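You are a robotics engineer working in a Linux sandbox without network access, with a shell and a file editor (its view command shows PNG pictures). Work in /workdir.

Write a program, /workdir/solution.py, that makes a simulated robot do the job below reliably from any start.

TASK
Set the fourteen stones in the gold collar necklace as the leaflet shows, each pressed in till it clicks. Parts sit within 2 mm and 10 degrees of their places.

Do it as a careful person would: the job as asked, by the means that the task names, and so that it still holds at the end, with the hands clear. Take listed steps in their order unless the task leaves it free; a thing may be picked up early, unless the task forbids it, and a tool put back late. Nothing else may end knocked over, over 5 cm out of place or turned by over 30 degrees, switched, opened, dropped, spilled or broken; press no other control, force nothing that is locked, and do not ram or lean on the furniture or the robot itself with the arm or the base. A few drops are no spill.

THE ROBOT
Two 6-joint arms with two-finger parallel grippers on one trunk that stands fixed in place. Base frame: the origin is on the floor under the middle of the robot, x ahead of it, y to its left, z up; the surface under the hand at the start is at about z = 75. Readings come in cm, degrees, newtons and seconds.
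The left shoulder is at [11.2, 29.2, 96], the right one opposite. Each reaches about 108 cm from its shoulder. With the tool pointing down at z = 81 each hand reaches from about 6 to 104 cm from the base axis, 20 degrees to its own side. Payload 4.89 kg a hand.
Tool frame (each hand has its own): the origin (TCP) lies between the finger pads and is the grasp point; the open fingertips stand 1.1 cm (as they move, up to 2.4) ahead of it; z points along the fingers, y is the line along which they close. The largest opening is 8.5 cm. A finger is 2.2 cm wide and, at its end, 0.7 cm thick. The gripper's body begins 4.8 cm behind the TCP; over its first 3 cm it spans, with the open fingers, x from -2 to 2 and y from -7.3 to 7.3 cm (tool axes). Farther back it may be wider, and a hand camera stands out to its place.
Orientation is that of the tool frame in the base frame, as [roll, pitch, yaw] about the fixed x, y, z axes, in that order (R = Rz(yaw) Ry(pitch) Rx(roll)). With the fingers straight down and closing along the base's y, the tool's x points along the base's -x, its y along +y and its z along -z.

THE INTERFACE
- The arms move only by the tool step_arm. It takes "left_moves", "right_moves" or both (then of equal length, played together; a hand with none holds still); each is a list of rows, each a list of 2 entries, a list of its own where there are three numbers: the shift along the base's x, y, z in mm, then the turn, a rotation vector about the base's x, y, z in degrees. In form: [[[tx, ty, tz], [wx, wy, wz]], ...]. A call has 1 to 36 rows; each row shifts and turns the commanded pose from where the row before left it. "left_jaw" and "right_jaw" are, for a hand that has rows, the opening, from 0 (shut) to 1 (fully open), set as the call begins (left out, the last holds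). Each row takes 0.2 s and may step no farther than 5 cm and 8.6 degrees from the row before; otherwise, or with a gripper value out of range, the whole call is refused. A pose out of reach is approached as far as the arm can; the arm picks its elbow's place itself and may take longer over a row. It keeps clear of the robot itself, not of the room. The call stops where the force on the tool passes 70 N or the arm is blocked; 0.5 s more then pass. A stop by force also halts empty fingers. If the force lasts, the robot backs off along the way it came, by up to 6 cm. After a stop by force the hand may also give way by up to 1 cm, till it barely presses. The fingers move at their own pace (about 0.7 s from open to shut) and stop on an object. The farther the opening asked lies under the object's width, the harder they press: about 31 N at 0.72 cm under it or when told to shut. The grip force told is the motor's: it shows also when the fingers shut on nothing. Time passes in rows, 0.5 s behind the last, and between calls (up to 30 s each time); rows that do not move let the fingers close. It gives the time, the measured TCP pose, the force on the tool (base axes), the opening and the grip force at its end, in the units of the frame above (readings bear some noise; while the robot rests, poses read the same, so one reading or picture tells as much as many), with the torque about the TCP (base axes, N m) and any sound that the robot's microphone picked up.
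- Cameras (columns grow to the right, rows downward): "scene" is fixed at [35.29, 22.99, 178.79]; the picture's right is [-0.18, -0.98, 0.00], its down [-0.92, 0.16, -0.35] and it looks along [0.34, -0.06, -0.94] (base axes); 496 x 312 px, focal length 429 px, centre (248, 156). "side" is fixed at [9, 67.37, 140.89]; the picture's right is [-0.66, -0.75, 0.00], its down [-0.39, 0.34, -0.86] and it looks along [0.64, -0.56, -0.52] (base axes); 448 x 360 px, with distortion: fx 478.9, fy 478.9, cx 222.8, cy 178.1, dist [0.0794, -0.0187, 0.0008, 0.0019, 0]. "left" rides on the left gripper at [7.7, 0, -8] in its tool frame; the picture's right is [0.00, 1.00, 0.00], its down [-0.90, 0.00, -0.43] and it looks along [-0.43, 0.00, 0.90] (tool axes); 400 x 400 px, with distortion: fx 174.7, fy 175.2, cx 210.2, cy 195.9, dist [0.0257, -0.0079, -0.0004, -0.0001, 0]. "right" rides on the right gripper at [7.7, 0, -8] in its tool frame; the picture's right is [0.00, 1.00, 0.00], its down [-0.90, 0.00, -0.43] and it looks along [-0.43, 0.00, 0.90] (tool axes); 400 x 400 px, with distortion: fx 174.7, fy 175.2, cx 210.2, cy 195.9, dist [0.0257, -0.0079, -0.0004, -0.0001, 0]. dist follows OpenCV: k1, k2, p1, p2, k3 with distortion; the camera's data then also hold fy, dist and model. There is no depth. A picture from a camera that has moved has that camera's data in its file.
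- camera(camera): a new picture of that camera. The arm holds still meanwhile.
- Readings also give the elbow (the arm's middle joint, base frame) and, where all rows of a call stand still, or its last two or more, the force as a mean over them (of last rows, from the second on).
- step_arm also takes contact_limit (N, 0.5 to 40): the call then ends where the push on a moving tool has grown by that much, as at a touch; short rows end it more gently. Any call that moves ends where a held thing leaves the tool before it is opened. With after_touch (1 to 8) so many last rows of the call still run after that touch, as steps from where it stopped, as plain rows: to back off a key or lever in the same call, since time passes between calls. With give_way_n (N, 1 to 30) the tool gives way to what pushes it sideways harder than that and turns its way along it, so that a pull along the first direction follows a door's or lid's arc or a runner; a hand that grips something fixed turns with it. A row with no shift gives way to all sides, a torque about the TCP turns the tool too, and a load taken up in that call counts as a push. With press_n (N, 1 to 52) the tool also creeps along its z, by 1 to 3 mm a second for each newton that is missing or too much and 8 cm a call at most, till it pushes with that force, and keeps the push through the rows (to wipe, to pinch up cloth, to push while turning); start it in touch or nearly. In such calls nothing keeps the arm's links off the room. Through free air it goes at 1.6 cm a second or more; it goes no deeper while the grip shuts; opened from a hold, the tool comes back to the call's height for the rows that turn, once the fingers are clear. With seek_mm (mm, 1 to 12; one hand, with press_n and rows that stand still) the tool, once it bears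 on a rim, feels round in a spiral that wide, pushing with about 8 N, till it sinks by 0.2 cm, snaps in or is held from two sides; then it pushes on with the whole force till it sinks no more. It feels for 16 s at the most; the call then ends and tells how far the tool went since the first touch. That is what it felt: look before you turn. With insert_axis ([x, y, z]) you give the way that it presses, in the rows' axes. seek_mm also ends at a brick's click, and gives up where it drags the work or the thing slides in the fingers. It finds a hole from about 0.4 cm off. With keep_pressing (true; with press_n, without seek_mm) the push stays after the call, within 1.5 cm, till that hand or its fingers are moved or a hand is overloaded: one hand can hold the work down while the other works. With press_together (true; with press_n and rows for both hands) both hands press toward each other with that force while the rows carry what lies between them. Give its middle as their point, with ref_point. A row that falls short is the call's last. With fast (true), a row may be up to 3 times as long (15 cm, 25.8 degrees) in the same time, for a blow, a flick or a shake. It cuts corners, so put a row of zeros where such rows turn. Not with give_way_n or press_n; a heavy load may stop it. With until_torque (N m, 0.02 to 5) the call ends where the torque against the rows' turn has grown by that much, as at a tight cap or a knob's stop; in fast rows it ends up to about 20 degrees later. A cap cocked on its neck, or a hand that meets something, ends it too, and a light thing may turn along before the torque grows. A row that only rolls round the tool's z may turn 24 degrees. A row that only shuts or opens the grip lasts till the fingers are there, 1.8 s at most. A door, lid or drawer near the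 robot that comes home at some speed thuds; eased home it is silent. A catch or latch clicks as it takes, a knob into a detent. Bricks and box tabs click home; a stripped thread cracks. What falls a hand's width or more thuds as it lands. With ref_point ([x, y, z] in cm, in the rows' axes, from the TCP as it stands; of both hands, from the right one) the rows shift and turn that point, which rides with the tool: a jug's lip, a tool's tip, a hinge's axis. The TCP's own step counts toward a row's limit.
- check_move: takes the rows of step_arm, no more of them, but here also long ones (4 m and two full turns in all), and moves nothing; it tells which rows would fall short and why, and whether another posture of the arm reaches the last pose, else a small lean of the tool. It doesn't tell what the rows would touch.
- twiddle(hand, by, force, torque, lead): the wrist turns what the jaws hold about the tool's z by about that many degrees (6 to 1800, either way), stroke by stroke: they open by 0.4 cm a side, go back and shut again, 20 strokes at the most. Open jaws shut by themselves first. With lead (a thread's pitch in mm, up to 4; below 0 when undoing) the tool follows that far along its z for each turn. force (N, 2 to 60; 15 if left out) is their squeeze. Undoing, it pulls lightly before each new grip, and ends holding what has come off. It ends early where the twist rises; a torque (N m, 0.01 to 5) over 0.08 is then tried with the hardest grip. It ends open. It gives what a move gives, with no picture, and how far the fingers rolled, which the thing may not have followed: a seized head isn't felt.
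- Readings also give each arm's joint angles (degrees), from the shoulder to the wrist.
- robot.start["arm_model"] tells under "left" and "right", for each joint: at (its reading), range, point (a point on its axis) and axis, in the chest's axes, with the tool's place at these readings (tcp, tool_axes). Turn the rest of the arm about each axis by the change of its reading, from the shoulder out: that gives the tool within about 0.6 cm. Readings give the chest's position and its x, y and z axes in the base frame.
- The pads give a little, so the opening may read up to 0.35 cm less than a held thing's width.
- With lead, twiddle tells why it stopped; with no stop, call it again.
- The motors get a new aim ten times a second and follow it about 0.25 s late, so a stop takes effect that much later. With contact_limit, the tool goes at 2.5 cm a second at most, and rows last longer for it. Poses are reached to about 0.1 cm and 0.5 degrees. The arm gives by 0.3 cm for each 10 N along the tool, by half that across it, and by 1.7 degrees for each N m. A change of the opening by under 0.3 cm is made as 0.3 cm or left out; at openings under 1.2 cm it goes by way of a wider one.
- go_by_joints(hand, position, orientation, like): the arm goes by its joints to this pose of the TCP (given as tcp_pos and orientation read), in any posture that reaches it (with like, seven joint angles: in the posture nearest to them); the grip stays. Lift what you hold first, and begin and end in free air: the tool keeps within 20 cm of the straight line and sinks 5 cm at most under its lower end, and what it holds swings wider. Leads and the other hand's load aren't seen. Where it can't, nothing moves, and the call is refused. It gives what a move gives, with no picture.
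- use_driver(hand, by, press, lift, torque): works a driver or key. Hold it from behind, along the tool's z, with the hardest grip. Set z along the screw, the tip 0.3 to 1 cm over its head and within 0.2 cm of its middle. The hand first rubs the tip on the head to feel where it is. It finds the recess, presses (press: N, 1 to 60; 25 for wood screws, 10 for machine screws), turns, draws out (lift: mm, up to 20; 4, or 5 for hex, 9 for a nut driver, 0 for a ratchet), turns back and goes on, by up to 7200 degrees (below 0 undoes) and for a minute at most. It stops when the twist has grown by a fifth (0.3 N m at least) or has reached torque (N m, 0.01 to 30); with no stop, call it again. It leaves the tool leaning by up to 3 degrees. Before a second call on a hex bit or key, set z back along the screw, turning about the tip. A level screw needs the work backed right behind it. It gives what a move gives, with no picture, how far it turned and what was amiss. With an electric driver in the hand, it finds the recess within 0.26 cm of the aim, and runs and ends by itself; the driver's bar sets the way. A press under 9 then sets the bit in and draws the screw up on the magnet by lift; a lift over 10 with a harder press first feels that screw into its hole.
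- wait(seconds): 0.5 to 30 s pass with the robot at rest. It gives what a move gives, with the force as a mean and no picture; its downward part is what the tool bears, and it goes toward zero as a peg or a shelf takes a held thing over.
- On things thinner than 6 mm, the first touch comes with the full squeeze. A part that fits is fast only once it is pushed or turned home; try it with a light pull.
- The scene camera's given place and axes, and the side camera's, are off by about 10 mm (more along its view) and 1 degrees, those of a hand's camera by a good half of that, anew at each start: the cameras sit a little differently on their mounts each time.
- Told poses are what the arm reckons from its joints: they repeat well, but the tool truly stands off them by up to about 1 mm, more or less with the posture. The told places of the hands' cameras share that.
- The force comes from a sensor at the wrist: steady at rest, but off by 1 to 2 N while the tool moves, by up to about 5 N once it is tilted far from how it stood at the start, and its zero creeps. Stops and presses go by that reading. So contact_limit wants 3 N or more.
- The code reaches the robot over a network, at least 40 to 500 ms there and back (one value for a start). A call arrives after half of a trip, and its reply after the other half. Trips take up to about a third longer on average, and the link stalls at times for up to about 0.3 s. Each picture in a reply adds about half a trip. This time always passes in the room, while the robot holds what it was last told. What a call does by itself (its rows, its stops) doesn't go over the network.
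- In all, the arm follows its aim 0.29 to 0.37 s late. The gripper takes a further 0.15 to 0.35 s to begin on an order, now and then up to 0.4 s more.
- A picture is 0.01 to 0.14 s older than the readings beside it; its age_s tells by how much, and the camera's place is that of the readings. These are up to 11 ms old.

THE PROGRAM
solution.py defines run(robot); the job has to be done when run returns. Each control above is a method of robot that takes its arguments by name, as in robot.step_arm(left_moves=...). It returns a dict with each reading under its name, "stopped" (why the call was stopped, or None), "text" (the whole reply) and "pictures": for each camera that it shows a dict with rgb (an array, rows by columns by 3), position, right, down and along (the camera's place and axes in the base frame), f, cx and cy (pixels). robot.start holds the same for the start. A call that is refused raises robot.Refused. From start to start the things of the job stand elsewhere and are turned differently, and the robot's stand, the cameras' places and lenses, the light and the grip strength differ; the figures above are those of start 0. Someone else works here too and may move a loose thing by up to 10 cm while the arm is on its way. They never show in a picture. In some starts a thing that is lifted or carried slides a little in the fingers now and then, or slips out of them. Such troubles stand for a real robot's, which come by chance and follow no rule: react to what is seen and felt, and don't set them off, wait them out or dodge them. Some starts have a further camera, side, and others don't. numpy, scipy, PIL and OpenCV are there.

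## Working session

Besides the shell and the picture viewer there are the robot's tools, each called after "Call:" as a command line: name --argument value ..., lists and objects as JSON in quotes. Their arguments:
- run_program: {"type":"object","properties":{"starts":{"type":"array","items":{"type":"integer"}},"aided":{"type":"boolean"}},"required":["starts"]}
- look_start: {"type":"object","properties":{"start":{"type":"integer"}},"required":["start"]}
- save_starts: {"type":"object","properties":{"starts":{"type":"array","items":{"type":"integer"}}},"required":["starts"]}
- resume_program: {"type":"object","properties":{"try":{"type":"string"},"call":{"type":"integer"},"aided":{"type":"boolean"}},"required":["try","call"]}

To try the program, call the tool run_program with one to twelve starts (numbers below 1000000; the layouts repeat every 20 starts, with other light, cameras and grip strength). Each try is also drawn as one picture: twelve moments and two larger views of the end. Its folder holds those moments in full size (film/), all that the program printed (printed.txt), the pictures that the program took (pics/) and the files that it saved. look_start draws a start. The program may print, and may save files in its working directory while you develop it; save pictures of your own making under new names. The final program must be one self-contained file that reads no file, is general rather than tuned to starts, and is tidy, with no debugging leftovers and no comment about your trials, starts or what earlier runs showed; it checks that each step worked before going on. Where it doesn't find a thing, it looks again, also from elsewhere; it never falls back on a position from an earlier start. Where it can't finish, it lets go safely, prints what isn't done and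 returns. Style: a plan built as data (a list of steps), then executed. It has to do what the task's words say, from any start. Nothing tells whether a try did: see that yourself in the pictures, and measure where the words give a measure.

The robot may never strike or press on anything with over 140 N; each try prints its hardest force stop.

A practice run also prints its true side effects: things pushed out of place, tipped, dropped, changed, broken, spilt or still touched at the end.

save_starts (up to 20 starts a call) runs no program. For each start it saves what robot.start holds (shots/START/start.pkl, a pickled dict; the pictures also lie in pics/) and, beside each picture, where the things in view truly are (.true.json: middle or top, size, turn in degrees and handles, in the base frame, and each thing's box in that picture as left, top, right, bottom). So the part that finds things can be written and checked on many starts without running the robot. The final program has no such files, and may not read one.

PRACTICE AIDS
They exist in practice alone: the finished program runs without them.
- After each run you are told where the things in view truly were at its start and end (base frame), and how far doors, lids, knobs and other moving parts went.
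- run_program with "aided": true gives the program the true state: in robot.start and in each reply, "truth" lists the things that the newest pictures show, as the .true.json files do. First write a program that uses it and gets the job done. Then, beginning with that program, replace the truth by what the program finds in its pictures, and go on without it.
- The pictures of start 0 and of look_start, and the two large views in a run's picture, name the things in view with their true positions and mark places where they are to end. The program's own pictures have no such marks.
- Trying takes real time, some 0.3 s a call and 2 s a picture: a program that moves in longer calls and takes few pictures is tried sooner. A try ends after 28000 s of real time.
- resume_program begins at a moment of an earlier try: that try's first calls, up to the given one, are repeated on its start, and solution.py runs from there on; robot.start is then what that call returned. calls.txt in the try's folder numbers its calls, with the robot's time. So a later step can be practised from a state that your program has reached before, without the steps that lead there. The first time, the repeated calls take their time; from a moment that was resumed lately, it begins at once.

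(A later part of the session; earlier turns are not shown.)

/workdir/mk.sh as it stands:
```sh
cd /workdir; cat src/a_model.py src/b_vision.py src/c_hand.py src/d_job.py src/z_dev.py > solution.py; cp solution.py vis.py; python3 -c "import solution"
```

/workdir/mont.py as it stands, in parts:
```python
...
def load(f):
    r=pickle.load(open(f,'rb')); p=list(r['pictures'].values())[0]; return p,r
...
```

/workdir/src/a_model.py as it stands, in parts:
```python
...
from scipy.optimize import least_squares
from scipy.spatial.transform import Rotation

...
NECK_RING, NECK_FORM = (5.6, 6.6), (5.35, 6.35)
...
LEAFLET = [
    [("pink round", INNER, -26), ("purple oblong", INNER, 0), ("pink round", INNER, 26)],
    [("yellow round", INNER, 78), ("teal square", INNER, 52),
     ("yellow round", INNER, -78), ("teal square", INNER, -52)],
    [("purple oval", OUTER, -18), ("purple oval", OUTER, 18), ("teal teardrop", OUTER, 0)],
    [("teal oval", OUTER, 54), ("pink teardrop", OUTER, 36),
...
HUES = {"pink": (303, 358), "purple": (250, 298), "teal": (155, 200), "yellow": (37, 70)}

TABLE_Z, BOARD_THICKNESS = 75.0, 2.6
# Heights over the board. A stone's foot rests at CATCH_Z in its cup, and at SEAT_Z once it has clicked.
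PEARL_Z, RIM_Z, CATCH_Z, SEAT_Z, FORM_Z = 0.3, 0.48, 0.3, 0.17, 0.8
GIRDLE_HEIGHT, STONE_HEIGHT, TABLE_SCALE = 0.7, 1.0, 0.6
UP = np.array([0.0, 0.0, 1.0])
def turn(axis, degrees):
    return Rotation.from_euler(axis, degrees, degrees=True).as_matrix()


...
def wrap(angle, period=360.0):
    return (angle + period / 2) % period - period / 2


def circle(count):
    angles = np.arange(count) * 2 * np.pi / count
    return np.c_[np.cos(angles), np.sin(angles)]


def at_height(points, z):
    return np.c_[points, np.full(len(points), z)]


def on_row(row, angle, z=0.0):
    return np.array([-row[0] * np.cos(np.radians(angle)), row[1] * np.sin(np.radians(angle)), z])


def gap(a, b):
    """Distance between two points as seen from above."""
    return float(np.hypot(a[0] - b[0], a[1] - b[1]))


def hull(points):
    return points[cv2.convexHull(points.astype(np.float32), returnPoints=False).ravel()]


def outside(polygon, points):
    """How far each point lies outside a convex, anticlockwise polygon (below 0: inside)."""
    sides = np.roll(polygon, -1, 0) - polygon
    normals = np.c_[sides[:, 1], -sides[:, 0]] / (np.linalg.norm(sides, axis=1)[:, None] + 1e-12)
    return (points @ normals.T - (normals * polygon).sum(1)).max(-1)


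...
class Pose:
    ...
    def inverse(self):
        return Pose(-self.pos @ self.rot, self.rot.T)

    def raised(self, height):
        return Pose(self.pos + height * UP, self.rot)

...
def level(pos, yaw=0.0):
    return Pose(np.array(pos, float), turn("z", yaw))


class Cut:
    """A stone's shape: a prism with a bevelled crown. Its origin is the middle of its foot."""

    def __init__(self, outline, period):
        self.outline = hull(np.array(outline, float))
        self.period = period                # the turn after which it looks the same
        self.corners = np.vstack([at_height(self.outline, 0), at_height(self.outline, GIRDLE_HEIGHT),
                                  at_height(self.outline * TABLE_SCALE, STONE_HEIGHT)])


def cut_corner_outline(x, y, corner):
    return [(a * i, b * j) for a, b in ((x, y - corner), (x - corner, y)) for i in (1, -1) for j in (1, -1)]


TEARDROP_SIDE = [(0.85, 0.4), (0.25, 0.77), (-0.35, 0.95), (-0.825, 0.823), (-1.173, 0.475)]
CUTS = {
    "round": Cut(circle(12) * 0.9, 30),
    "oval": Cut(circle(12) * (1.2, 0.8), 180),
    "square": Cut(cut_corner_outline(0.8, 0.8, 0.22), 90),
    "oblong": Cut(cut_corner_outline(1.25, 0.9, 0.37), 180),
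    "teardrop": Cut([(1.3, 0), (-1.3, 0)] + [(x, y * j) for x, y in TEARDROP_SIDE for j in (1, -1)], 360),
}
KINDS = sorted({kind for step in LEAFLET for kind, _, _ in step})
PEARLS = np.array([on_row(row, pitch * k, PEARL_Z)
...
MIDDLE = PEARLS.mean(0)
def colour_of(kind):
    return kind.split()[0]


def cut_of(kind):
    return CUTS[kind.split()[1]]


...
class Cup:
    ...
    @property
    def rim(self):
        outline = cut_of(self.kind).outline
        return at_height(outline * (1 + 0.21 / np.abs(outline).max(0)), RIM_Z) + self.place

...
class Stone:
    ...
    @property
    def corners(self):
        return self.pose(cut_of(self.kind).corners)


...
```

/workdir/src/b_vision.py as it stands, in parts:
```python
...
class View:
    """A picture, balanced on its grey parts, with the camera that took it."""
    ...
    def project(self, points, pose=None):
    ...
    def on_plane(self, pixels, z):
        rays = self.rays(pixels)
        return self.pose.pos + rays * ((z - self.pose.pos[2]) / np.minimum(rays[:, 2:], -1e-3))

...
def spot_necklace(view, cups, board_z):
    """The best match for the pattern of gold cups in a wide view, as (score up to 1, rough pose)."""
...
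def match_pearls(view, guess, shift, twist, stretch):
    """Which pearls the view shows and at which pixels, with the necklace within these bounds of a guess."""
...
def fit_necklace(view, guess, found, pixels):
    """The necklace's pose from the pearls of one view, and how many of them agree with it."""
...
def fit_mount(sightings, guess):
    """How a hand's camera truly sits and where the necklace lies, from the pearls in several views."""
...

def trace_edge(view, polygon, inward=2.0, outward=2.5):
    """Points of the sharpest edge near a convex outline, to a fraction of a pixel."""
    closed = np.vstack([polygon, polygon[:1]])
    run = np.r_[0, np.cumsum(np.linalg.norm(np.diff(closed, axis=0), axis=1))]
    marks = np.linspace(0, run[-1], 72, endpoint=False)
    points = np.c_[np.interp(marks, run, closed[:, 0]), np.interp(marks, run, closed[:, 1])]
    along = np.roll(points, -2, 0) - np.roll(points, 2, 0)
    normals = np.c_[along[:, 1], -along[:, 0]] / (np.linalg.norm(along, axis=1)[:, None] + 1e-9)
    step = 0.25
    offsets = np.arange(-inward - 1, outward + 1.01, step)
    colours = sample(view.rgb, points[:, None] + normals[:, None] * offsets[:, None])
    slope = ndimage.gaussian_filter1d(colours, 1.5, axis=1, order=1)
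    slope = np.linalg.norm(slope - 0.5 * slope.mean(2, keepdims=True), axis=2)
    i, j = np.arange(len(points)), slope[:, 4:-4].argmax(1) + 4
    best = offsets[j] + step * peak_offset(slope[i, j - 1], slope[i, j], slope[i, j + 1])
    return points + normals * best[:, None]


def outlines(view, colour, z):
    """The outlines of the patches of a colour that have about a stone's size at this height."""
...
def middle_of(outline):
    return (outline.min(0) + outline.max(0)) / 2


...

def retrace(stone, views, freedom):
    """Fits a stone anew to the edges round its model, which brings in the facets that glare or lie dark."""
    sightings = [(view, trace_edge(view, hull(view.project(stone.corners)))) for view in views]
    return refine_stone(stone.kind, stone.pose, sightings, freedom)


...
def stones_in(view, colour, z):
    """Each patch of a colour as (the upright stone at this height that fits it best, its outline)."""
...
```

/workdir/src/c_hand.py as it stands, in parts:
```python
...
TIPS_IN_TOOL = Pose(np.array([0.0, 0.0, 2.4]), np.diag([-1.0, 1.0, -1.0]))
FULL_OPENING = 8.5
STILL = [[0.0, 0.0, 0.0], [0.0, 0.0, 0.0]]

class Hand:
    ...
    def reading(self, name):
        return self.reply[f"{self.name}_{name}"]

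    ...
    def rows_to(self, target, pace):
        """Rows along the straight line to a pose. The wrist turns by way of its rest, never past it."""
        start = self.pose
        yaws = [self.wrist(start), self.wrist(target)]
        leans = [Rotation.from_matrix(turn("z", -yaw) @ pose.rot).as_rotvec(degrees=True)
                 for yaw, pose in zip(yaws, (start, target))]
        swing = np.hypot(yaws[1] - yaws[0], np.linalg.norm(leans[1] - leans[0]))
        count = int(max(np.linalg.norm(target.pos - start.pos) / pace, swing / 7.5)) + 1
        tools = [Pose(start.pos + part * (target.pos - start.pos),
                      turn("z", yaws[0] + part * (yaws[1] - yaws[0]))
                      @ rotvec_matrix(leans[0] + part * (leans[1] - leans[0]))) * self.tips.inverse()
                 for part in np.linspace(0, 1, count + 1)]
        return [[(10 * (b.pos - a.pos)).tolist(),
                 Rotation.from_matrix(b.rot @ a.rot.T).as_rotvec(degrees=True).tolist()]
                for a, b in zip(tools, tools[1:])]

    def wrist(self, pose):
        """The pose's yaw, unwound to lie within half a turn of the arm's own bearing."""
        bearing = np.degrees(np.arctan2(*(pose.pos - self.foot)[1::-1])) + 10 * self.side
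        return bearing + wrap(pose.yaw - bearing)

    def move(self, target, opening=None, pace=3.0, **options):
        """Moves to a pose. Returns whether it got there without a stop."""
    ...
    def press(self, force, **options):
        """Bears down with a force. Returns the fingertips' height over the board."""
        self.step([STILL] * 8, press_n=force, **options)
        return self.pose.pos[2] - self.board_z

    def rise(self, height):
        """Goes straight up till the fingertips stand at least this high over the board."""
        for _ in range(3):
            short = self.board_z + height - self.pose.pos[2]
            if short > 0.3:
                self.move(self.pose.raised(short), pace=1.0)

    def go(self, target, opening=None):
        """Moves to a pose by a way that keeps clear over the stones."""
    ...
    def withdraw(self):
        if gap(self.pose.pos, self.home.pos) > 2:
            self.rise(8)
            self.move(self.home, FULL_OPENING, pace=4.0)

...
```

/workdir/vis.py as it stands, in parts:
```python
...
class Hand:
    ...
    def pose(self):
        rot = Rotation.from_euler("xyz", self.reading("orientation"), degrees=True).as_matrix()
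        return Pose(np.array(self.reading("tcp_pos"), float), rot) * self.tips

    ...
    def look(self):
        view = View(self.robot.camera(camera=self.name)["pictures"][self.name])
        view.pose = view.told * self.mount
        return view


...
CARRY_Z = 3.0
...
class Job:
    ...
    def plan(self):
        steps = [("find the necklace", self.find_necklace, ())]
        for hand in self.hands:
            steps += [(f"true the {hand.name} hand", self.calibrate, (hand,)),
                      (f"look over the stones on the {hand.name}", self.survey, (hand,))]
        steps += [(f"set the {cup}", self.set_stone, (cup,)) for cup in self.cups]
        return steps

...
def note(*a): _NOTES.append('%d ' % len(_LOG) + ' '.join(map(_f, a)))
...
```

```bash
cd /workdir; ls -la runs/006_start1; cat runs/006_start1/notes.txt | cut -c1-200 | head -90
```

```text
total 18456
drwxr-xr-x 4 agent agent     4096 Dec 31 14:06 .
drwxr-xr-x 7 agent agent     4096 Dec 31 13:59 ..
-rw-r--r-- 1 agent agent     2766 Jan  1  1970 calls.txt
drwxr-xr-x 2 agent agent     4096 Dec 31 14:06 film
-rw-r--r-- 1 agent agent  1899373 Jan  1  1970 film.png
-rw-r--r-- 1 agent agent 16929077 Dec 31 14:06 log.pkl
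-rw-r--r-- 1 agent agent     6211 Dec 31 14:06 notes.txt
drwxr-xr-x 2 agent agent     4096 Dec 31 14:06 pics
-rw-r--r-- 1 agent agent      438 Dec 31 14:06 printed.txt
-rw-r--r-- 1 agent agent    30896 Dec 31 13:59 solution.py
0 == find the necklace
0 == true the left hand
3 cal 12 [0.00 -0.00 0.00] <72.34 -7.39 77.78 y0.1 t0.0> 0.06
5 cal 12 [0.22 0.48 0.22] <72.90 -7.10 77.80 y0.2 t0.0> 0.07
7 cal 11 [0.24 0.39 0.36] <72.89 -7.10 77.63 y0.2 t0.0> 0.08
9 cal 12 [0.30 0.39 0.40] <72.87 -7.12 77.61 y-0.0 t0.0> 0.12
11 cal 12 [0.30 0.38 0.42] <72.87 -7.14 77.60 y-0.1 t0.0> 0.13
15 form 0.05 (0.50 0.60 1.20)
20 board 0.09 (-0.50 -0.10 3.80)
21 == look over the stones on the left
23 survey {pink round <76.82 8.37 77.61 y-16.7 t0.0> m0.19 true [76.7, 8.5, 78.1] y-19 t0}
23 survey {purple oval <75.34 13.91 77.61 y-32.3 t0.0> m0.23 true [75.2, 14.0, 78.1] y-31 t0}
23 survey {teal oval <69.79 13.92 77.61 y27.5 t0.0> m0.16 true [69.7, 14.0, 78.1] y27 t0}
23 survey {teal square <66.80 8.40 77.61 y33.7 t0.0> m0.33 true [66.7, 8.5, 78.1] y33 t0}
23 survey {teal teardrop <64.29 13.94 77.60 y2.1 t0.0> m0.35 true [64.2, 14.0, 78.1] y-1 t0}
23 survey {yellow round <71.80 8.39 77.62 y-9.4 t0.0> m0.22 true [71.7, 8.5, 78.1] y-8 t0}
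23 == true the right hand
27 cal 12 [0.00 -0.00 0.00] <72.00 -6.90 78.70 y-0.3 t0.0> 0.10
29 cal 12 [-0.18 0.56 0.25] <72.60 -7.09 78.73 y-0.3 t0.0> 0.09
31 cal 12 [-0.20 0.06 1.32] <72.62 -7.16 77.54 y-0.8 t0.0> 0.09
33 cal 12 [-0.23 0.04 1.30] <72.63 -7.13 77.58 y-0.6 t0.0> 0.11
35 cal 12 [-0.24 0.05 1.30] <72.63 -7.09 77.58 y-0.3 t0.0> 0.11
39 form 0.01 (-0.30 -0.10 3.10)
44 board 0.05 (-1.00 -0.10 3.40)
45 == look over the stones on the right
47 survey {pink round <76.57 -22.56 77.60 y23.8 t0.0> m0.16 true [76.7, -22.5, 78.1] y-5 t0}
47 survey {pink teardrop <69.52 -28.04 77.60 y-17.1 t0.0> m0.18 true [69.7, -28.0, 78.1] y-16 t0}
47 survey {purple oblong <71.55 -22.53 77.58 y11.3 t0.0> m0.22 true [71.7, -22.5, 78.1] y11 t0}
47 survey {teal oval <66.54 -22.50 77.58 y-30.0 t0.0> m0.42 true [66.7, -22.5, 78.1] y-31 t0}
47 survey {yellow round <75.05 -28.08 77.59 y-4.8 t0.0> m0.21 true [75.2, -28.0, 78.1] y24 t0}
47 == set the right pink round stone
49 stone {pink round <76.56 -22.54 77.61 y-4.3 t0.0> m0.13 true [76.7, -22.5, 78.1] y-5 t0}
52 grip 1.79 <0.04 -0.01 -0.37 y-0.2 t0.2>
54 held <0.08 -0.05 -0.37 y-8.9 t0.2> 0.77 1.79 {pink round <76.63 -22.56 80.21 y-13.0 t0.0> m0.77 true [76.7, -22.5, 80.7] y-5 t0}
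56 held <0.09 -0.02 -0.37 y-7.2 t0.2> 0.79 1.79 {pink round <66.08 -10.66 80.22 y1.3 t0.5> m0.79 true [66.2, -10.6, 80.7] y8 t1}
56 necklace 11 11 <72.65 -7.10 77.59 y-0.3 t0.0>
58 down [0.03 0.02 0.30] (0.20 0.30 3.70)
59 press [0.07 0.01 0.17] (-4.90 0.00 24.50) True
60 eased [0.06 0.00 0.17] (1.90 3.10 0.60)
62 == set the middle purple oblong stone
64 stone {purple oblong <71.63 -22.57 77.58 y10.8 t0.0> m0.34 true [71.7, -22.5, 78.1] y11 t0}
67 grip 1.79 <-0.03 -0.04 -0.36 y0.2 t0.1>
69 held <-0.02 -0.04 -0.36 y4.8 t0.1> 0.83 1.79 {purple oblong <71.61 -22.58 80.19 y15.4 t0.0> m0.83 true [71.7, -22.5, 80.7] y11 t0}
71 held <-0.02 -0.10 -0.36 y-0.2 t0.1> 0.86 1.79 {purple oblong <65.38 -7.07 80.25 y-5.1 t0.4> m0.86 true [65.5, -7.0, 80.8] y-5 t0}
71 necklace 12 12 <72.66 -7.12 77.57 y-0.3 t0.0>
73 down [0.00 -0.03 0.28] (1.80 -0.70 1.80)
74 press [0.05 -0.05 0.17] (-3.60 -3.90 24.00) True
75 eased [0.06 -0.05 0.17] (2.70 -1.10 0.10)
77 == set the left pink round stone
81 stone {pink round <76.84 8.39 77.61 y13.6 t0.0> m0.20 true [76.7, 8.5, 78.1] y-19 t0}
84 grip 1.79 <-0.01 0.01 -0.38 y-0.2 t0.4>
86 held <0.01 -0.07 -0.38 y-2.4 t0.4> 0.88 1.79 {pink round <76.88 8.31 80.21 y11.4 t0.1> m0.88 true [76.7, 8.4, 80.7] y-19 t0}
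88 held <0.01 -0.05 -0.38 y-2.1 t0.4> 0.81 1.79 {pink round <66.34 -3.54 80.20 y0.3 t0.6> m0.81 true [66.2, -3.5, 80.7] y-30 t1}
88 necklace 11 11 <72.86 -7.15 77.59 y-0.2 t0.0>
90 down [0.02 0.00 0.26] (-0.20 0.50 4.30)
91 press [0.06 0.03 0.16] (-6.20 4.40 23.70) True
92 eased [0.05 0.03 0.16] (0.50 0.50 0.80)
94 == set the left yellow round stone
96 stone {yellow round <71.82 8.38 77.62 y-9.2 t0.0> m0.25 true [71.7, 8.5, 78.1] y-8 t0}
99 grip 1.79 <0.05 -0.03 -0.33 y0.1 t0.4>
101 held <0.04 -0.05 -0.33 y4.7 t0.4> 0.96 1.79 {yellow round <71.82 8.35 80.30 y-4.6 t0.0> m0.96 true [71.7, 8.4, 80.8] y-8 t0}
103 held <0.13 0.05 -0.33 y0.7 t0.4> 0.93 1.79 {yellow round <71.54 0.79 80.14 y-94.0 t0.7> m0.93 true [71.4, 0.9, 80.7] y-93 t1}
103 necklace 3 3 <72.91 -7.09 77.60 y0.3 t0.0>
105 down [-0.03 -0.03 0.31] (-0.40 -0.10 4.30)
106 press [-0.04 0.01 0.19] (-6.20 2.50 23.60) True
107 eased [-0.04 0.02 0.19] (-0.50 -0.50 1.30)
109 == set the left teal square stone
111 stone {teal square <66.85 8.42 77.62 y33.8 t0.0> m0.28 true [66.7, 8.5, 78.1] y33 t0}
114 grip 1.60 <0.38 -0.04 -0.33 y0.2 t0.4>
116 held <0.38 0.07 -0.33 y-5.2 t0.4> 0.82 1.60 {teal square <66.78 8.51 80.26 y28.4 t0.0> m0.82 true [66.7, 8.5, 80.8] y34 t0}
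118 held <0.44 0.20 -0.33 y3.7 t0.4> 0.73 1.60 {teal square <68.41 -0.53 80.24 y9.5 t0.6> m0.73 true [68.3, -0.7, 80.8] y6 t1}
118 necklace 10 10 <72.86 -7.11 77.62 y-0.2 t0.0>
120 down [0.05 -0.08 0.47] (-1.10 0.30 6.30)
121 press [0.10 -0.09 0.38] (-3.70 2.80 23.10) False
122 press [0.16 -0.14 0.11] (-6.30 4.30 35.40) False
123 eased [0.06 -0.10 0.14] (0.20 0.10 0.70)
125 == set the right yellow round stone
129 stone {yellow round <75.09 -28.09 77.61 y-5.2 t0.0> m0.15 true [75.2, -28.0, 78.1] y24 t0}
132 grip 1.79 <-0.01 0.01 -0.39 y0.4 t0.1>
134 held <0.01 -0.07 -0.39 y-6.7 t0.1> 0.76 1.79 {yellow round <75.09 -28.18 80.22 y-12.3 t0.0> m0.76 true [75.2, -28.1, 80.7] y24 t0}
136 held <0.07 0.05 -0.39 y1.4 t0.1> 0.84 1.79 {yellow round <70.93 -15.10 80.23 y98.0 t0.2> m0.84 true [71.0, -15.1, 80.7] y126 t0}
136 necklace 4 4 <72.68 -7.07 77.59 y-0.2 t0.0>
138 down [-0.01 -0.01 0.50] (-1.70 0.60 7.00)
139 press [0.14 -0.03 0.16] (-4.80 -2.40 24.10) True
140 eased [0.14 -0.03 0.17] (2.50 -0.50 0.90)
142 == set the right teal square stone
142 Traceback (most recent call last):
  File "solution.py", line 699, in run
    try: _run(_Rec(robot))
         ~~~~^^^^^^^^^^^^^
```

```bash
cd /workdir; cat > lg.py <<'E'
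from vis import *
import pickle,glob
np.set_printoptions(precision=2,suppress=True,linewidth=170)
_C={}
def log(n):
    if n not in _C: _C.clear(); _C[n]=pickle.load(open(glob.glob('runs/%03d_*/log.pkl'%n)[0],'rb'))
    return _C[n]
def pic(n,i): return list(log(n)[1][i-1][2]['pictures'].values())[0]
def sheet(ims,out,cols):
    ims=list(ims)
    while len(ims)%cols: ims.append(ims[0]*0)
    cv2.imwrite(out,np.vstack([np.hstack(ims[i:i+cols]) for i in range(0,len(ims),cols)])[...,::-1])
def tile(n,i,sc=1.5,crop=(0,0,400,300)):
    m=cv2.resize(np.ascontiguousarray(pic(n,i)['rgb'][crop[1]:crop[3],crop[0]:crop[2]][::-1,::-1]),None,fx=sc,fy=sc,interpolation=cv2.INTER_CUBIC)
    cv2.putText(m,f'{n}:{i}',(3,14),0,.5,(0,255,0),1); return m
E
python3 -c "
from lg import *
sheet([tile(6,i,1.3) for i in (23,47,103)],'v/a.png',3)
sheet([tile(6,i,4,(165,175,255,275)) for i in (54,56,69,71,101,103,116,118,134,136)],'v/b.png',5)
"
```

```text
(no output)
```

View /workdir/v/a.png

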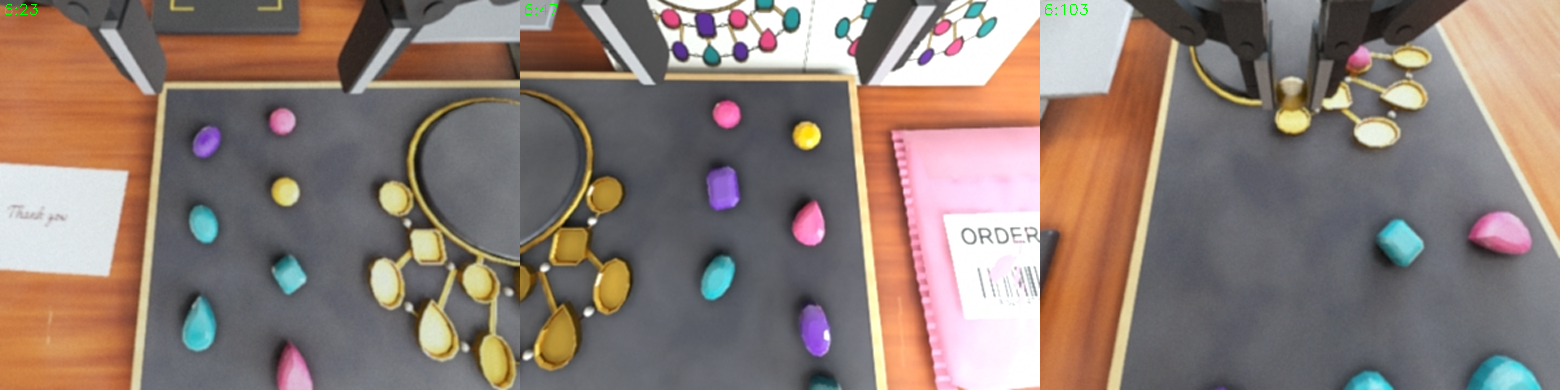

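View /workdir/v/b.png

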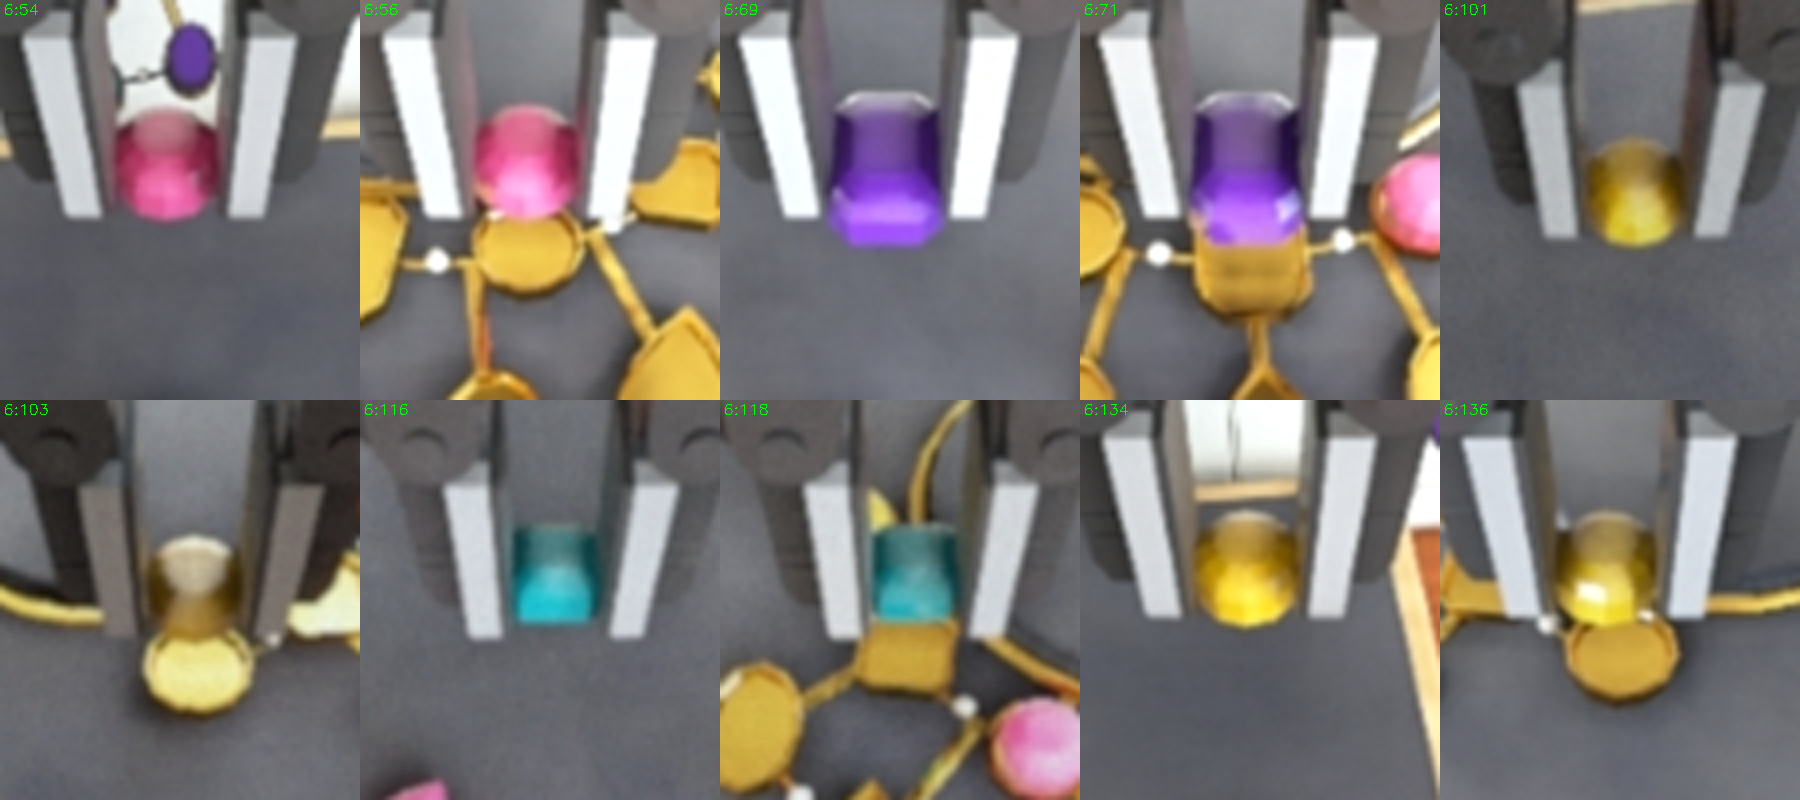

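```bash
cd /workdir; python3 - <<'E'
s=open('src/a_model.py').read()
s=s.replace('from scipy.spatial.transform','from scipy.spatial import ConvexHull\nfrom scipy.spatial.transform')
a=s.index('class Cut:'); b=s.index('def cut_corner_outline')
s=s[:a]+'''def prism(outline, bottom, top):
    return np.vstack([at_height(outline, bottom), at_height(outline, top)])


class Cut:
    """A stone's shape: a prism with a bevelled crown. Its origin is the middle of its foot."""

    def __init__(self, outline, period, grip_yaws, waist=0.0):
        self.outline = hull(np.array(outline, float))
        self.period = period                # the turn after which it looks the same
        self.grip_yaws = grip_yaws          # the hand's turns at which the pads meet it squarely
        self.waist = waist                  # where along its length it is widest
        self.corners = np.vstack([prism(self.outline, 0, GIRDLE_HEIGHT),
                                  at_height(self.outline * TABLE_SCALE, STONE_HEIGHT)])


'''+s[b:]
a=s.index('CUTS = {'); b=s.index('KINDS =')
s=s[:a]+'''CUTS = {
    "round": Cut(circle(12) * 0.9, 30, range(15, 360, 30)),
    "oval": Cut(circle(12) * (1.2, 0.8), 180, (-10, 10, 170, 190)),
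    "square": Cut(cut_corner_outline(0.8, 0.8, 0.22), 90, range(0, 360, 90)),
    "oblong": Cut(cut_corner_outline(1.25, 0.9, 0.37), 180, range(0, 360, 90)),
    "teardrop": Cut([(x, y * j) for x, y in TEARDROP_SIDE for j in (1, -1)], 360, (0, 180), waist=-0.3),
}
'''+s[b:]
s=s.replace('TEARDROP_SIDE = [(0.85, 0.4), (0.25, 0.77), (-0.35, 0.95), (-0.825, 0.823), (-1.173, 0.475)]','TEARDROP_SIDE = [(1.3, 0), (0.85, 0.4), (0.25, 0.77), (-0.35, 0.95), (-0.82, 0.82), (-1.17, 0.48), (-1.3, 0)]')
s=s.replace('''        return at_height(outline * (1 + 0.21 / np.abs(outline).max(0)), RIM_Z) + self.place''','''        return prism(outline * (1 + 0.21 / np.abs(outline).max(0)), 0, RIM_Z) + self.place''').replace('def rim(self)','def corners(self)')
s=s.replace('TABLE_Z, BOARD_THICKNESS = 75.0, 2.6\n','TABLE_Z, BOARD_THICKNESS = 75.0, 2.6\nBOARD = np.array([(7.4, 25), (-14.6, 25), (-14.6, -25), (7.4, -25)])\n')
open('src/a_model.py','w').write(s)

s=open('src/b_vision.py').read()
s=s.replace('cup.rim','cup.corners')
s=s.replace('''def trace_edge(view, polygon, inward=2.0, outward=2.5):
    """Points of the sharpest edge near a convex outline, to a fraction of a pixel."""''','''def trace_edge(view, polygon, reach=2.25, colour=None):
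    """Points of the sharpest edge near a convex outline; with a colour, of the edge where that ends."""''')
s=s.replace('np.arange(-inward - 1, outward + 1.01, step)','np.arange(-reach - 1, reach + 1.01, step)')
s=s.replace('''    slope = ndimage.gaussian_filter1d(colours, 1.5, axis=1, order=1)
    slope = np.linalg.norm(slope - 0.5 * slope.mean(2, keepdims=True), axis=2)
''','''    if colour:
        tint = np.sqrt(np.maximum(colours, 1)) @ np.exp(1j * np.radians([0, 120, 240] - np.mean(HUES[colour])))
        slope = -ndimage.gaussian_filter1d(tint.real - 0.4 * np.abs(tint.imag), 2.0, axis=1, order=1)
    else:
        slope = ndimage.gaussian_filter1d(colours, 1.5, axis=1, order=1)
        slope = np.linalg.norm(slope - 0.5 * slope.mean(2, keepdims=True), axis=2)
''')
s=s.replace('''def retrace(stone, views, freedom):''','''def retrace(stone, views, freedom, **how):''').replace('hull(view.project(stone.corners)))) for view in views]','hull(view.project(stone.corners)), **how)) for view in views]')
s+='''
def fit_held(view, stone):
    """Fits the stone between the fingers by its colour alone, since the pads beside it are bright."""
    for reach in (5.0, 3.0, 2.0):
        stone = retrace(stone, [view], [1, 0.3, 0, 0, 0, 6], reach=reach, colour=colour_of(stone.kind))
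    return stone

'''
open('src/b_vision.py','w').write(s)
E
sh mk.sh; cat > t3.py <<'E'
from lg import *
M={'left':None,'right':None}
class Replay:
    replay=True; Refused=type('R',(Exception,),{})
    def __init__(s,n): s.start,s.L=log(n); s.i=0
    def __getattr__(s,n):
        def c(**k): s.i+=1; assert s.L[s.i-1][0]==n,(s.i,n); return s.L[s.i-1][2]
        return c
if __name__=='__main__':
    r=Replay(6); j=Job(r)
    for n,a,g in j.plan()[:5]: a(*g)
    ims=[]
    for i,kind,x,z in ((54,'pink round',.04,.37),(69,'purple oblong',-.03,.36),(86,'pink round',-.01,.38),(101,'yellow round',.05,.33),(116,'teal square',.38,.33),(134,'yellow round',-.01,.39)):
      for i in (i,i+2):
        h=j.hands[r.L[i-1][1]['camera']=='right']; h.reply=r.L[i-2][2]; r.i=i-1; v=h.look()
        s=fit_held(v,Stone(kind,h.pose*level([x,0,-z]))); P=h.pose.inverse()*s.pose; print(i,h.name,kind,P.pos-[x,0,0],round(P.yaw,1),round(s.misfit,2))
E
python3 t3.py
```

```text
54 right pink round [-0.01 -0.06 -0.37] -6.7 0.63
56 right pink round [-0.03 -0.02 -0.37] -6.6 0.78
69 right purple oblong [-0.03  0.02 -0.36] 2.4 0.93
71 right purple oblong [-0.03 -0.12 -0.36] -2.8 0.87
86 left pink round [-0.1  -0.1  -0.38] -5.4 0.52
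88 left pink round [-0.05 -0.11 -0.38] 6.7 0.58
101 left yellow round [-0.04 -0.14 -0.33] -0.5 0.88
103 left yellow round [ 0.12 -0.04 -0.33] 5.3 1.03
116 left teal square [ 0.03  0.   -0.33] 3.4 1.1
118 left teal square [ 0.06  0.05 -0.33] 2.2 1.02
134 right yellow round [-0.03 -0.03 -0.39] -6.7 1.03
136 right yellow round [-0.01  0.15 -0.39] 10.2 0.92
```

```bash
cd /workdir; cat >> lg.py <<'E'
def crop(v,s,o=None,txt='',sc=5,half=28):
    P=hull(v.project(s.corners)); m=middle_of(P).astype(int)-half
    im=cv2.warpAffine(v.rgb,np.array([[sc,0,-sc*m[0]],[0,sc,-sc*m[1]]],float),(2*half*sc,)*2,flags=cv2.INTER_CUBIC).clip(0,255).astype(np.uint8)
    cv2.polylines(im,[((P-m)*sc*16).astype(np.int32)],True,(255,255,255),1,cv2.LINE_AA,4)
    if o is not None:
        for q in (o-m)*sc: cv2.circle(im,tuple(q.round().astype(int)),1,(0,255,0),-1)
    cv2.putText(im,txt,(2,12),0,.45,(255,255,255)); return im
E
cat >> t3.py <<'E'
        ims.append(crop(v,s,trace_edge(v,hull(v.project(s.corners)),3,colour_of(kind))))
    sheet(ims,'v/a.png',6)
E
python3 t3.py >/dev/null
```

```text
(no output)
```

View /workdir/v/a.png

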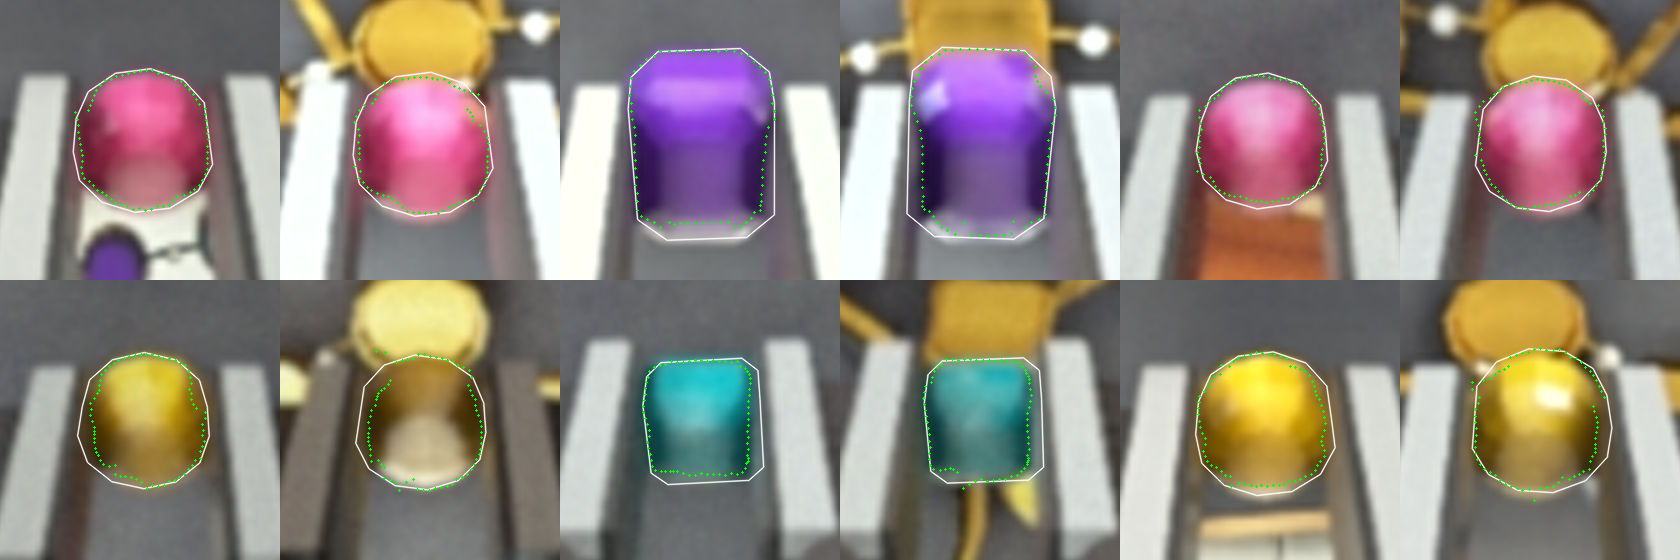

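```bash
cd /workdir; python3 - <<'E'
s=open('src/b_vision.py').read()
s=s[:s.index('def fit_held')]+'''def fit_held(view, stone):
    """Shifts a stone's model to where it shows between the fingers.

    The pads shade its sides and its far facet glares, so those edges are free to fall short.
    """
    misfit = 0.0
    for reach in (6.0, 3.5, 3.0):
        polygon = hull(view.project(stone.corners))
        normals = along_outline(polygon)[1]
        offsets = outside(polygon, trace_edge(view, polygon, reach, colour_of(stone.kind)))
        terms = np.c_[normals, normals[:, 0] ** 4, np.maximum(normals[:, 1], 0)]
        fit = least_squares(lambda x: np.r_[terms @ x - offsets, 0.5 * (x[2:] + 1)], np.zeros(4),
                            loss="soft_l1", f_scale=0.4)
        centre = view.on_plane(view.project(stone.centre) + fit.x[:2], stone.centre[2])[0]
        misfit = float(np.abs(fit.fun).mean())
        stone = Stone(stone.kind, Pose(stone.pose.pos + centre - stone.centre, stone.pose.rot), misfit)
    note("short", fit.x[2:])
    return stone


def crossing(sightings):
    """The point nearest to the lines of sight to the middles of some outlines."""
    rays = [view.rays(middle_of(outline))[0] for view, outline in sightings]
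    across = [np.eye(3) - np.outer(ray, ray) for ray in rays]
    places = [flat @ view.pose.pos for flat, (view, _) in zip(across, sightings)]
    return np.linalg.lstsq(np.vstack(across), np.concatenate(places), rcond=None)[0]

'''
s=s.replace('    misfit = 0.0\n    for reach','    for reach')
a=s.index('def trace_edge'); b=s.index('    step = 0.25')
s=s[:a]+'''def along_outline(polygon):
    """Evenly spaced points round a convex outline, and the outward directions there."""
    closed = np.vstack([polygon, polygon[:1]])
    run = np.r_[0, np.cumsum(np.linalg.norm(np.diff(closed, axis=0), axis=1))]
    marks = np.linspace(0, run[-1], 72, endpoint=False)
    points = np.c_[np.interp(marks, run, closed[:, 0]), np.interp(marks, run, closed[:, 1])]
    along = np.roll(points, -2, 0) - np.roll(points, 2, 0)
    return points, np.c_[along[:, 1], -along[:, 0]] / (np.linalg.norm(along, axis=1)[:, None] + 1e-9)


def trace_edge(view, polygon, reach=2.25, colour=None):
    """Points of the sharpest edge near a convex outline; with a colour, of the edge where that ends."""
    points, normals = along_outline(polygon)
'''+s[b:]
open('src/b_vision.py','w').write(s)
s=open('src/c_hand.py').read()
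s=s.replace('''    def wrist(self, pose):
        """The pose's yaw, unwound to lie within half a turn of the arm's own bearing."""
        bearing = np.degrees(np.arctan2(*(pose.pos - self.foot)[1::-1])) + 10 * self.side
        return bearing + wrap(pose.yaw - bearing)
''','''    def rest_yaw(self, pose):
        """The yaw that the hand has at a place when its wrist is in the middle of its range."""
        return np.degrees(np.arctan2(*(pose.pos - self.foot)[1::-1])) + 10 * self.side

    def twist(self, pose):
        return wrap(pose.yaw - self.rest_yaw(pose))

    def reaches(self, pose):
        return gap(pose(UP * 26), self.foot) < REACH and abs(self.twist(pose)) < WRIST_RANGE
''').replace('yaws = [self.wrist(start), self.wrist(target)]','yaws = [self.rest_yaw(pose) + self.twist(pose) for pose in (start, target)]')
s=s.replace('FULL_OPENING = 8.5\n','FULL_OPENING, REACH, WRIST_RANGE = 8.5, 89.0, 168.0\nCARRY_Z = 3.0                               # of the fingertips over the board, clear of all stones\n')
open('src/c_hand.py','w').write(s)
E
sh mk.sh; python3 t3.py
cat > src/d_job.py <<'E'

# ---------------------------------------------------------------- gripping

GRIP_Z = 0.37                               # of the fingertips over a stone's foot, so they clear the rim
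RELEASE = 0.4                               # how much wider the fingers go to let go


class Obstacles:
    """Convex solids, each given by its corners."""

    def __init__(self, solids):
        self.faces = [ConvexHull(corners).equations for corners in solids]

    def distance(self, points):
        return min(float((points @ faces[:, :3].T + faces[:, 3]).max(1).min()) for faces in self.faces)


def finger_points(opening):
    """Points on the ends of both fingers, in the hand's axes."""
    return np.array([(x, side * (opening / 2 + y), z) for x in np.linspace(-1.1, 1.1, 7) for side in (1, -1)
                     for y, z in ((0, 0), (0.4, 0), (0.75, 0), (0, 0.7), (0.9, 0.7), (1.3, 1.6))])


def grips_of(kind, heights=(GRIP_Z,)):
    """The ways to hold a stone from above, as (the hand's pose in its axes, its width there, drawback)."""
    cut = cut_of(kind)
    for yaw in cut.grip_yaws:
        width = np.ptp(cut.corners @ turn("z", yaw)[:, 1])
        for shift in (0.0, -0.45, 0.45):
            for height in heights:
                grip = level([cut.waist, 0, height], yaw) * level([shift, 0, 0])
                yield grip, width, 0.25 * abs(shift) + abs(height - GRIP_Z) + 0.2 * width


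# ---------------------------------------------------------------- the job

GOOD_FIT = 0.6
ATTEMPTS = 8


class Job:
    def __init__(self, robot):
        self.robot = robot
        self.hands = [Hand(robot, "left"), Hand(robot, "right")]
        self.hand = self.hands[0]           # the one at work; the other keeps out of its way
        self.cups = [Cup(kind, on_row(row, angle)) for step in LEAFLET for kind, row, angle in step]
        self.loose = []                     # the stones not yet set, as last seen
        self.click_force = 24

    def plan(self):
        steps = [("find the necklace", self.find_necklace, ())]
        for hand in self.hands:
            steps += [(f"true the {hand.name} hand", self.calibrate, (hand,)),
                      (f"look over the stones on the {hand.name}", self.survey, (hand,))]
        steps += [(f"set the {cup}", self.set_stone, (cup,)) for cup in self.cups]
        return steps

    @property
    def necklace(self):
        return self.hand.necklace

    def use(self, hand):
        for other in self.hands:
            if other is not hand:
                other.withdraw()
        self.hand = hand
        return hand

    def find_necklace(self):
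        score, pose = max((spot_necklace(View(picture), self.cups, TABLE_Z + BOARD_THICKNESS)
                           for picture in self.robot.start["pictures"].values()), key=lambda hit: hit[0])
        for hand in self.hands:
            hand.necklace = pose

    def calibrate(self, hand):
        self.use(hand)
        sightings = []
        for height, yaw, pitch in ((10, 0, 0), (3, 60, 0), (3, 0, 22), (3, -60, 0), (3, 0, -12)):
            pose = level(hand.necklace(MIDDLE), yaw) * Pose(np.array([4.0, 0, height]), turn("y", pitch))
            hand.go(pose, FULL_OPENING)
            view = hand.look()
            found, pixels = match_pearls(view, hand.necklace, *((1.5, 6, 0.12) if sightings else (5, 12, 0.12)))
            if len(found) >= 7:
                sightings.append((view, found, pixels))
                hand.mount, hand.necklace, error = fit_mount(sightings, hand.necklace)
        note("cal", [len(s[1]) for s in sightings], hand.mount.pos, hand.necklace, error)
        hand.go(level(hand.necklace([-2, 0, FORM_Z + 0.4])), 0)
        hand.press(5)
        error = hand.press(4) - FORM_Z + 0.04
        note("form", error, hand.reading("ft_force"))
        hand.tips = hand.tips.raised(error)
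        hand.rise(CARRY_Z)

    def survey(self, hand):
        hand.go(level(hand.necklace([-2, 18 * hand.side, 4])) * Pose(np.zeros(3), turn("y", 12)), FULL_OPENING)
        self.take_stock(hand.look())
        note("survey", len(self.loose), [s.misfit for s in self.loose])

    def take_stock(self, view):
        for colour in HUES:
            for stone, _ in stones_in(view, colour, self.hand.board_z):
                free = all(gap(stone.centre, self.necklace(cup.place)) > 1.6 for cup in self.cups)
                if free and stone.misfit < GOOD_FIT and gap(stone.centre, view.pose.pos) < 13:
                    self.loose = [s for s in self.loose if gap(s.centre, stone.centre) > 1.2] + [stone]

    def track_necklace(self, view):
        hand = self.hand
        found, pixels = match_pearls(view, hand.necklace, 1.0, 6, 0.03)
        if len(found) < 3:
            note("necklace lost", found)
            return False
        pose, count = fit_necklace(view, hand.necklace, found, pixels)
        note("necklace", len(found), count, pose)
        hand.necklace = pose.raised(hand.board_z - pose.pos[2])

    def obstacles(self, but=None):
        solids = [cup.corners for cup in self.cups] + [prism(circle(32) * NECK_FORM, 0, FORM_Z + 0.4)]
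        solids += [cut_of(cup.kind).corners + cup.place + SEAT_Z * UP for cup in self.cups if cup.done]
        return Obstacles([self.necklace(solid) for solid in solids]
                         + [stone.corners for stone in self.loose if but is None or gap(stone.centre, but) > 1])

    def ease_of(self, pose, opening, obstacles):
        """How well the hand fits in at a pose: its fingers' clearance, less for an awkward wrist."""
        behind = self.necklace.inverse()(pose([-8, 0, 10]))[0] - BOARD[:, 0].max()
        if not self.hand.reaches(pose):
            return -10.0
        clearance = obstacles.distance(pose(finger_points(opening)))
        return min(clearance, 0.35) - 0.001 * abs(pose.yaw) - 0.3 * max(behind, 0)

    def choose_grip(self, stone, cup):
        """The grip, its width and the stone's turn in the cup that leave the fingers the most room."""
        obstacles = self.obstacles(but=stone.centre)
        choices = []
        for grip, width, drawback in grips_of(stone.kind):
            ease = self.ease_of(stone.pose * grip, width + 0.8, obstacles) - drawback
            for yaw in range(0, 360, cut_of(cup.kind).period):
                pose = self.necklace * level(cup.place + (SEAT_Z + 0.3) * UP, yaw) * grip
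                if abs(pose.yaw) < 110 or cut_of(cup.kind).period == 360:
                    sight = max(gap(pose([-4, 0, 0]), self.necklace(MIDDLE)) - 7, 0)
                    choices.append((ease + self.ease_of(pose, width + RELEASE, obstacles) - 0.02 * sight,
                                    grip, width, yaw))
        return max(choices, key=lambda choice: choice[0])

    def set_stone(self, cup):
        known = [s for s in self.loose if s.kind == cup.kind]
        if not known:
            note("NONE KNOWN")
            return
        stone = min(known, key=lambda s: gap(s.centre, self.necklace(cup.place)))
        self.loose.remove(stone)
        hand = self.use(self.hands[int(self.necklace.inverse()(stone.centre)[1] < 0)])
        ease, grip, width, yaw = self.choose_grip(stone, cup)
        hand.go((stone.pose * grip).raised(CARRY_Z - GRIP_Z), 4.0)
        view = hand.look()
        seen = [s for s, _ in stones_in(view, colour_of(cup.kind), hand.board_z) if s.kind == cup.kind]
        if not seen:
            note("GONE", stone)
            return
        old, stone = stone, min(seen, key=lambda s: gap(s.centre, stone.centre))
        note("stone", stone, stone.centre - old.centre)
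        if gap(stone.centre, old.centre) > 1:
            note("GONE", stone)
            return
        stone.pose = level([*stone.pose.pos[:2], hand.board_z], old.pose.yaw + wrap(stone.pose.yaw - old.pose.yaw, cut_of(cup.kind).period))
        hand.move((stone.pose * grip).raised(1.0), width + 1.0)
        hand.move(stone.pose * grip, pace=0.5)
        gripped = hand.grip(0)
        held = hand.pose.inverse() * stone.pose
        note("grip", ease, grip, width, gripped, hand.reading("gripper_force"), held)
        held = level([held.pos[0], grip.inverse().pos[1], held.pos[2]], -grip.yaw)
        hand.rise(CARRY_Z)

        def in_hand(held):
            view = hand.look()
            s = fit_held(view, Stone(cup.kind, hand.pose * held))
            note("held", (hand.pose.inverse() * s.pose).pos - held.pos, hand.reading("width"), s)
            return view, hand.pose.inverse() * s.pose
        in_hand(held)
        seat = lambda z: hand.necklace * level(cup.place + z * UP, yaw) * held.inverse()
        hand.go(seat(CARRY_Z - GRIP_Z) * level([1.0, 0, 0]))
        if hand.reading("width") < 1:
            hand.grip(8.5); hand.look()
            note("LOST", Stone(cup.kind, hand.pose * held))
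            return
        view, held = in_hand(held)
        self.track_necklace(view)
        hand.move(seat(RIM_Z + 0.7), pace=0.7)
        hand.move(seat(CATCH_Z - 0.15), pace=0.3)
        note("down", hand.pose.pos - seat(0).pos, hand.reading("ft_force"), hand.pose.yaw, hand.reading("width"))
        hand.clicked = False
        if hand.pose.pos[2] - seat(0).pos[2] > CATCH_Z + 0.1:
            in_hand(held)
            hand.press(self.click_force, seek_mm=3)
            note("seek", hand.pose.pos - seat(0).pos, hand.reading("ft_force"), hand.clicked)
        for force in (self.click_force, 34):
            if hand.clicked:
                break
            hand.press(force)
            note("press", hand.pose.pos - seat(0).pos, hand.reading("ft_force"), hand.clicked)
        hand.press(2)
        hand.grip(gripped + RELEASE)
        hand.rise(CARRY_Z)
        cup.done = hand.clicked
        if not cup.done:
            hand.look()
            note("NO CLICK", Stone(cup.kind, hand.pose * held))


def run(robot):
    job = Job(robot)
    for name, action, arguments in job.plan():
        note("==", name)
        action(*arguments)
    for hand in job.hands:
        hand.withdraw()
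    print([str(c) for c in job.cups if not c.done])
E
sh mk.sh
```

```text
54 right pink round [ 0.02 -0.03 -0.37] 0.0 0.3
56 right pink round [ 0.03 -0.03 -0.37] -0.0 0.54
69 right purple oblong [-0.02 -0.02 -0.36] 0.0 0.38
71 right purple oblong [-0.02 -0.05 -0.36] 0.0 0.55
86 left pink round [-0.07 -0.11 -0.38] -0.0 0.31
88 left pink round [-0.01 -0.1  -0.38] 0.0 0.48
101 left yellow round [-0.02 -0.08 -0.33] 0.0 0.45
103 left yellow round [ 0.13  0.02 -0.33] -0.0 0.57
116 left teal square [ 0.05 -0.08 -0.33] 0.0 0.25
118 left teal square [ 0.1  -0.04 -0.33] -0.0 0.47
134 right yellow round [-0.   -0.06 -0.39] 0.0 0.41
136 right yellow round [ 0.02  0.09 -0.39] -0.0 0.6
```

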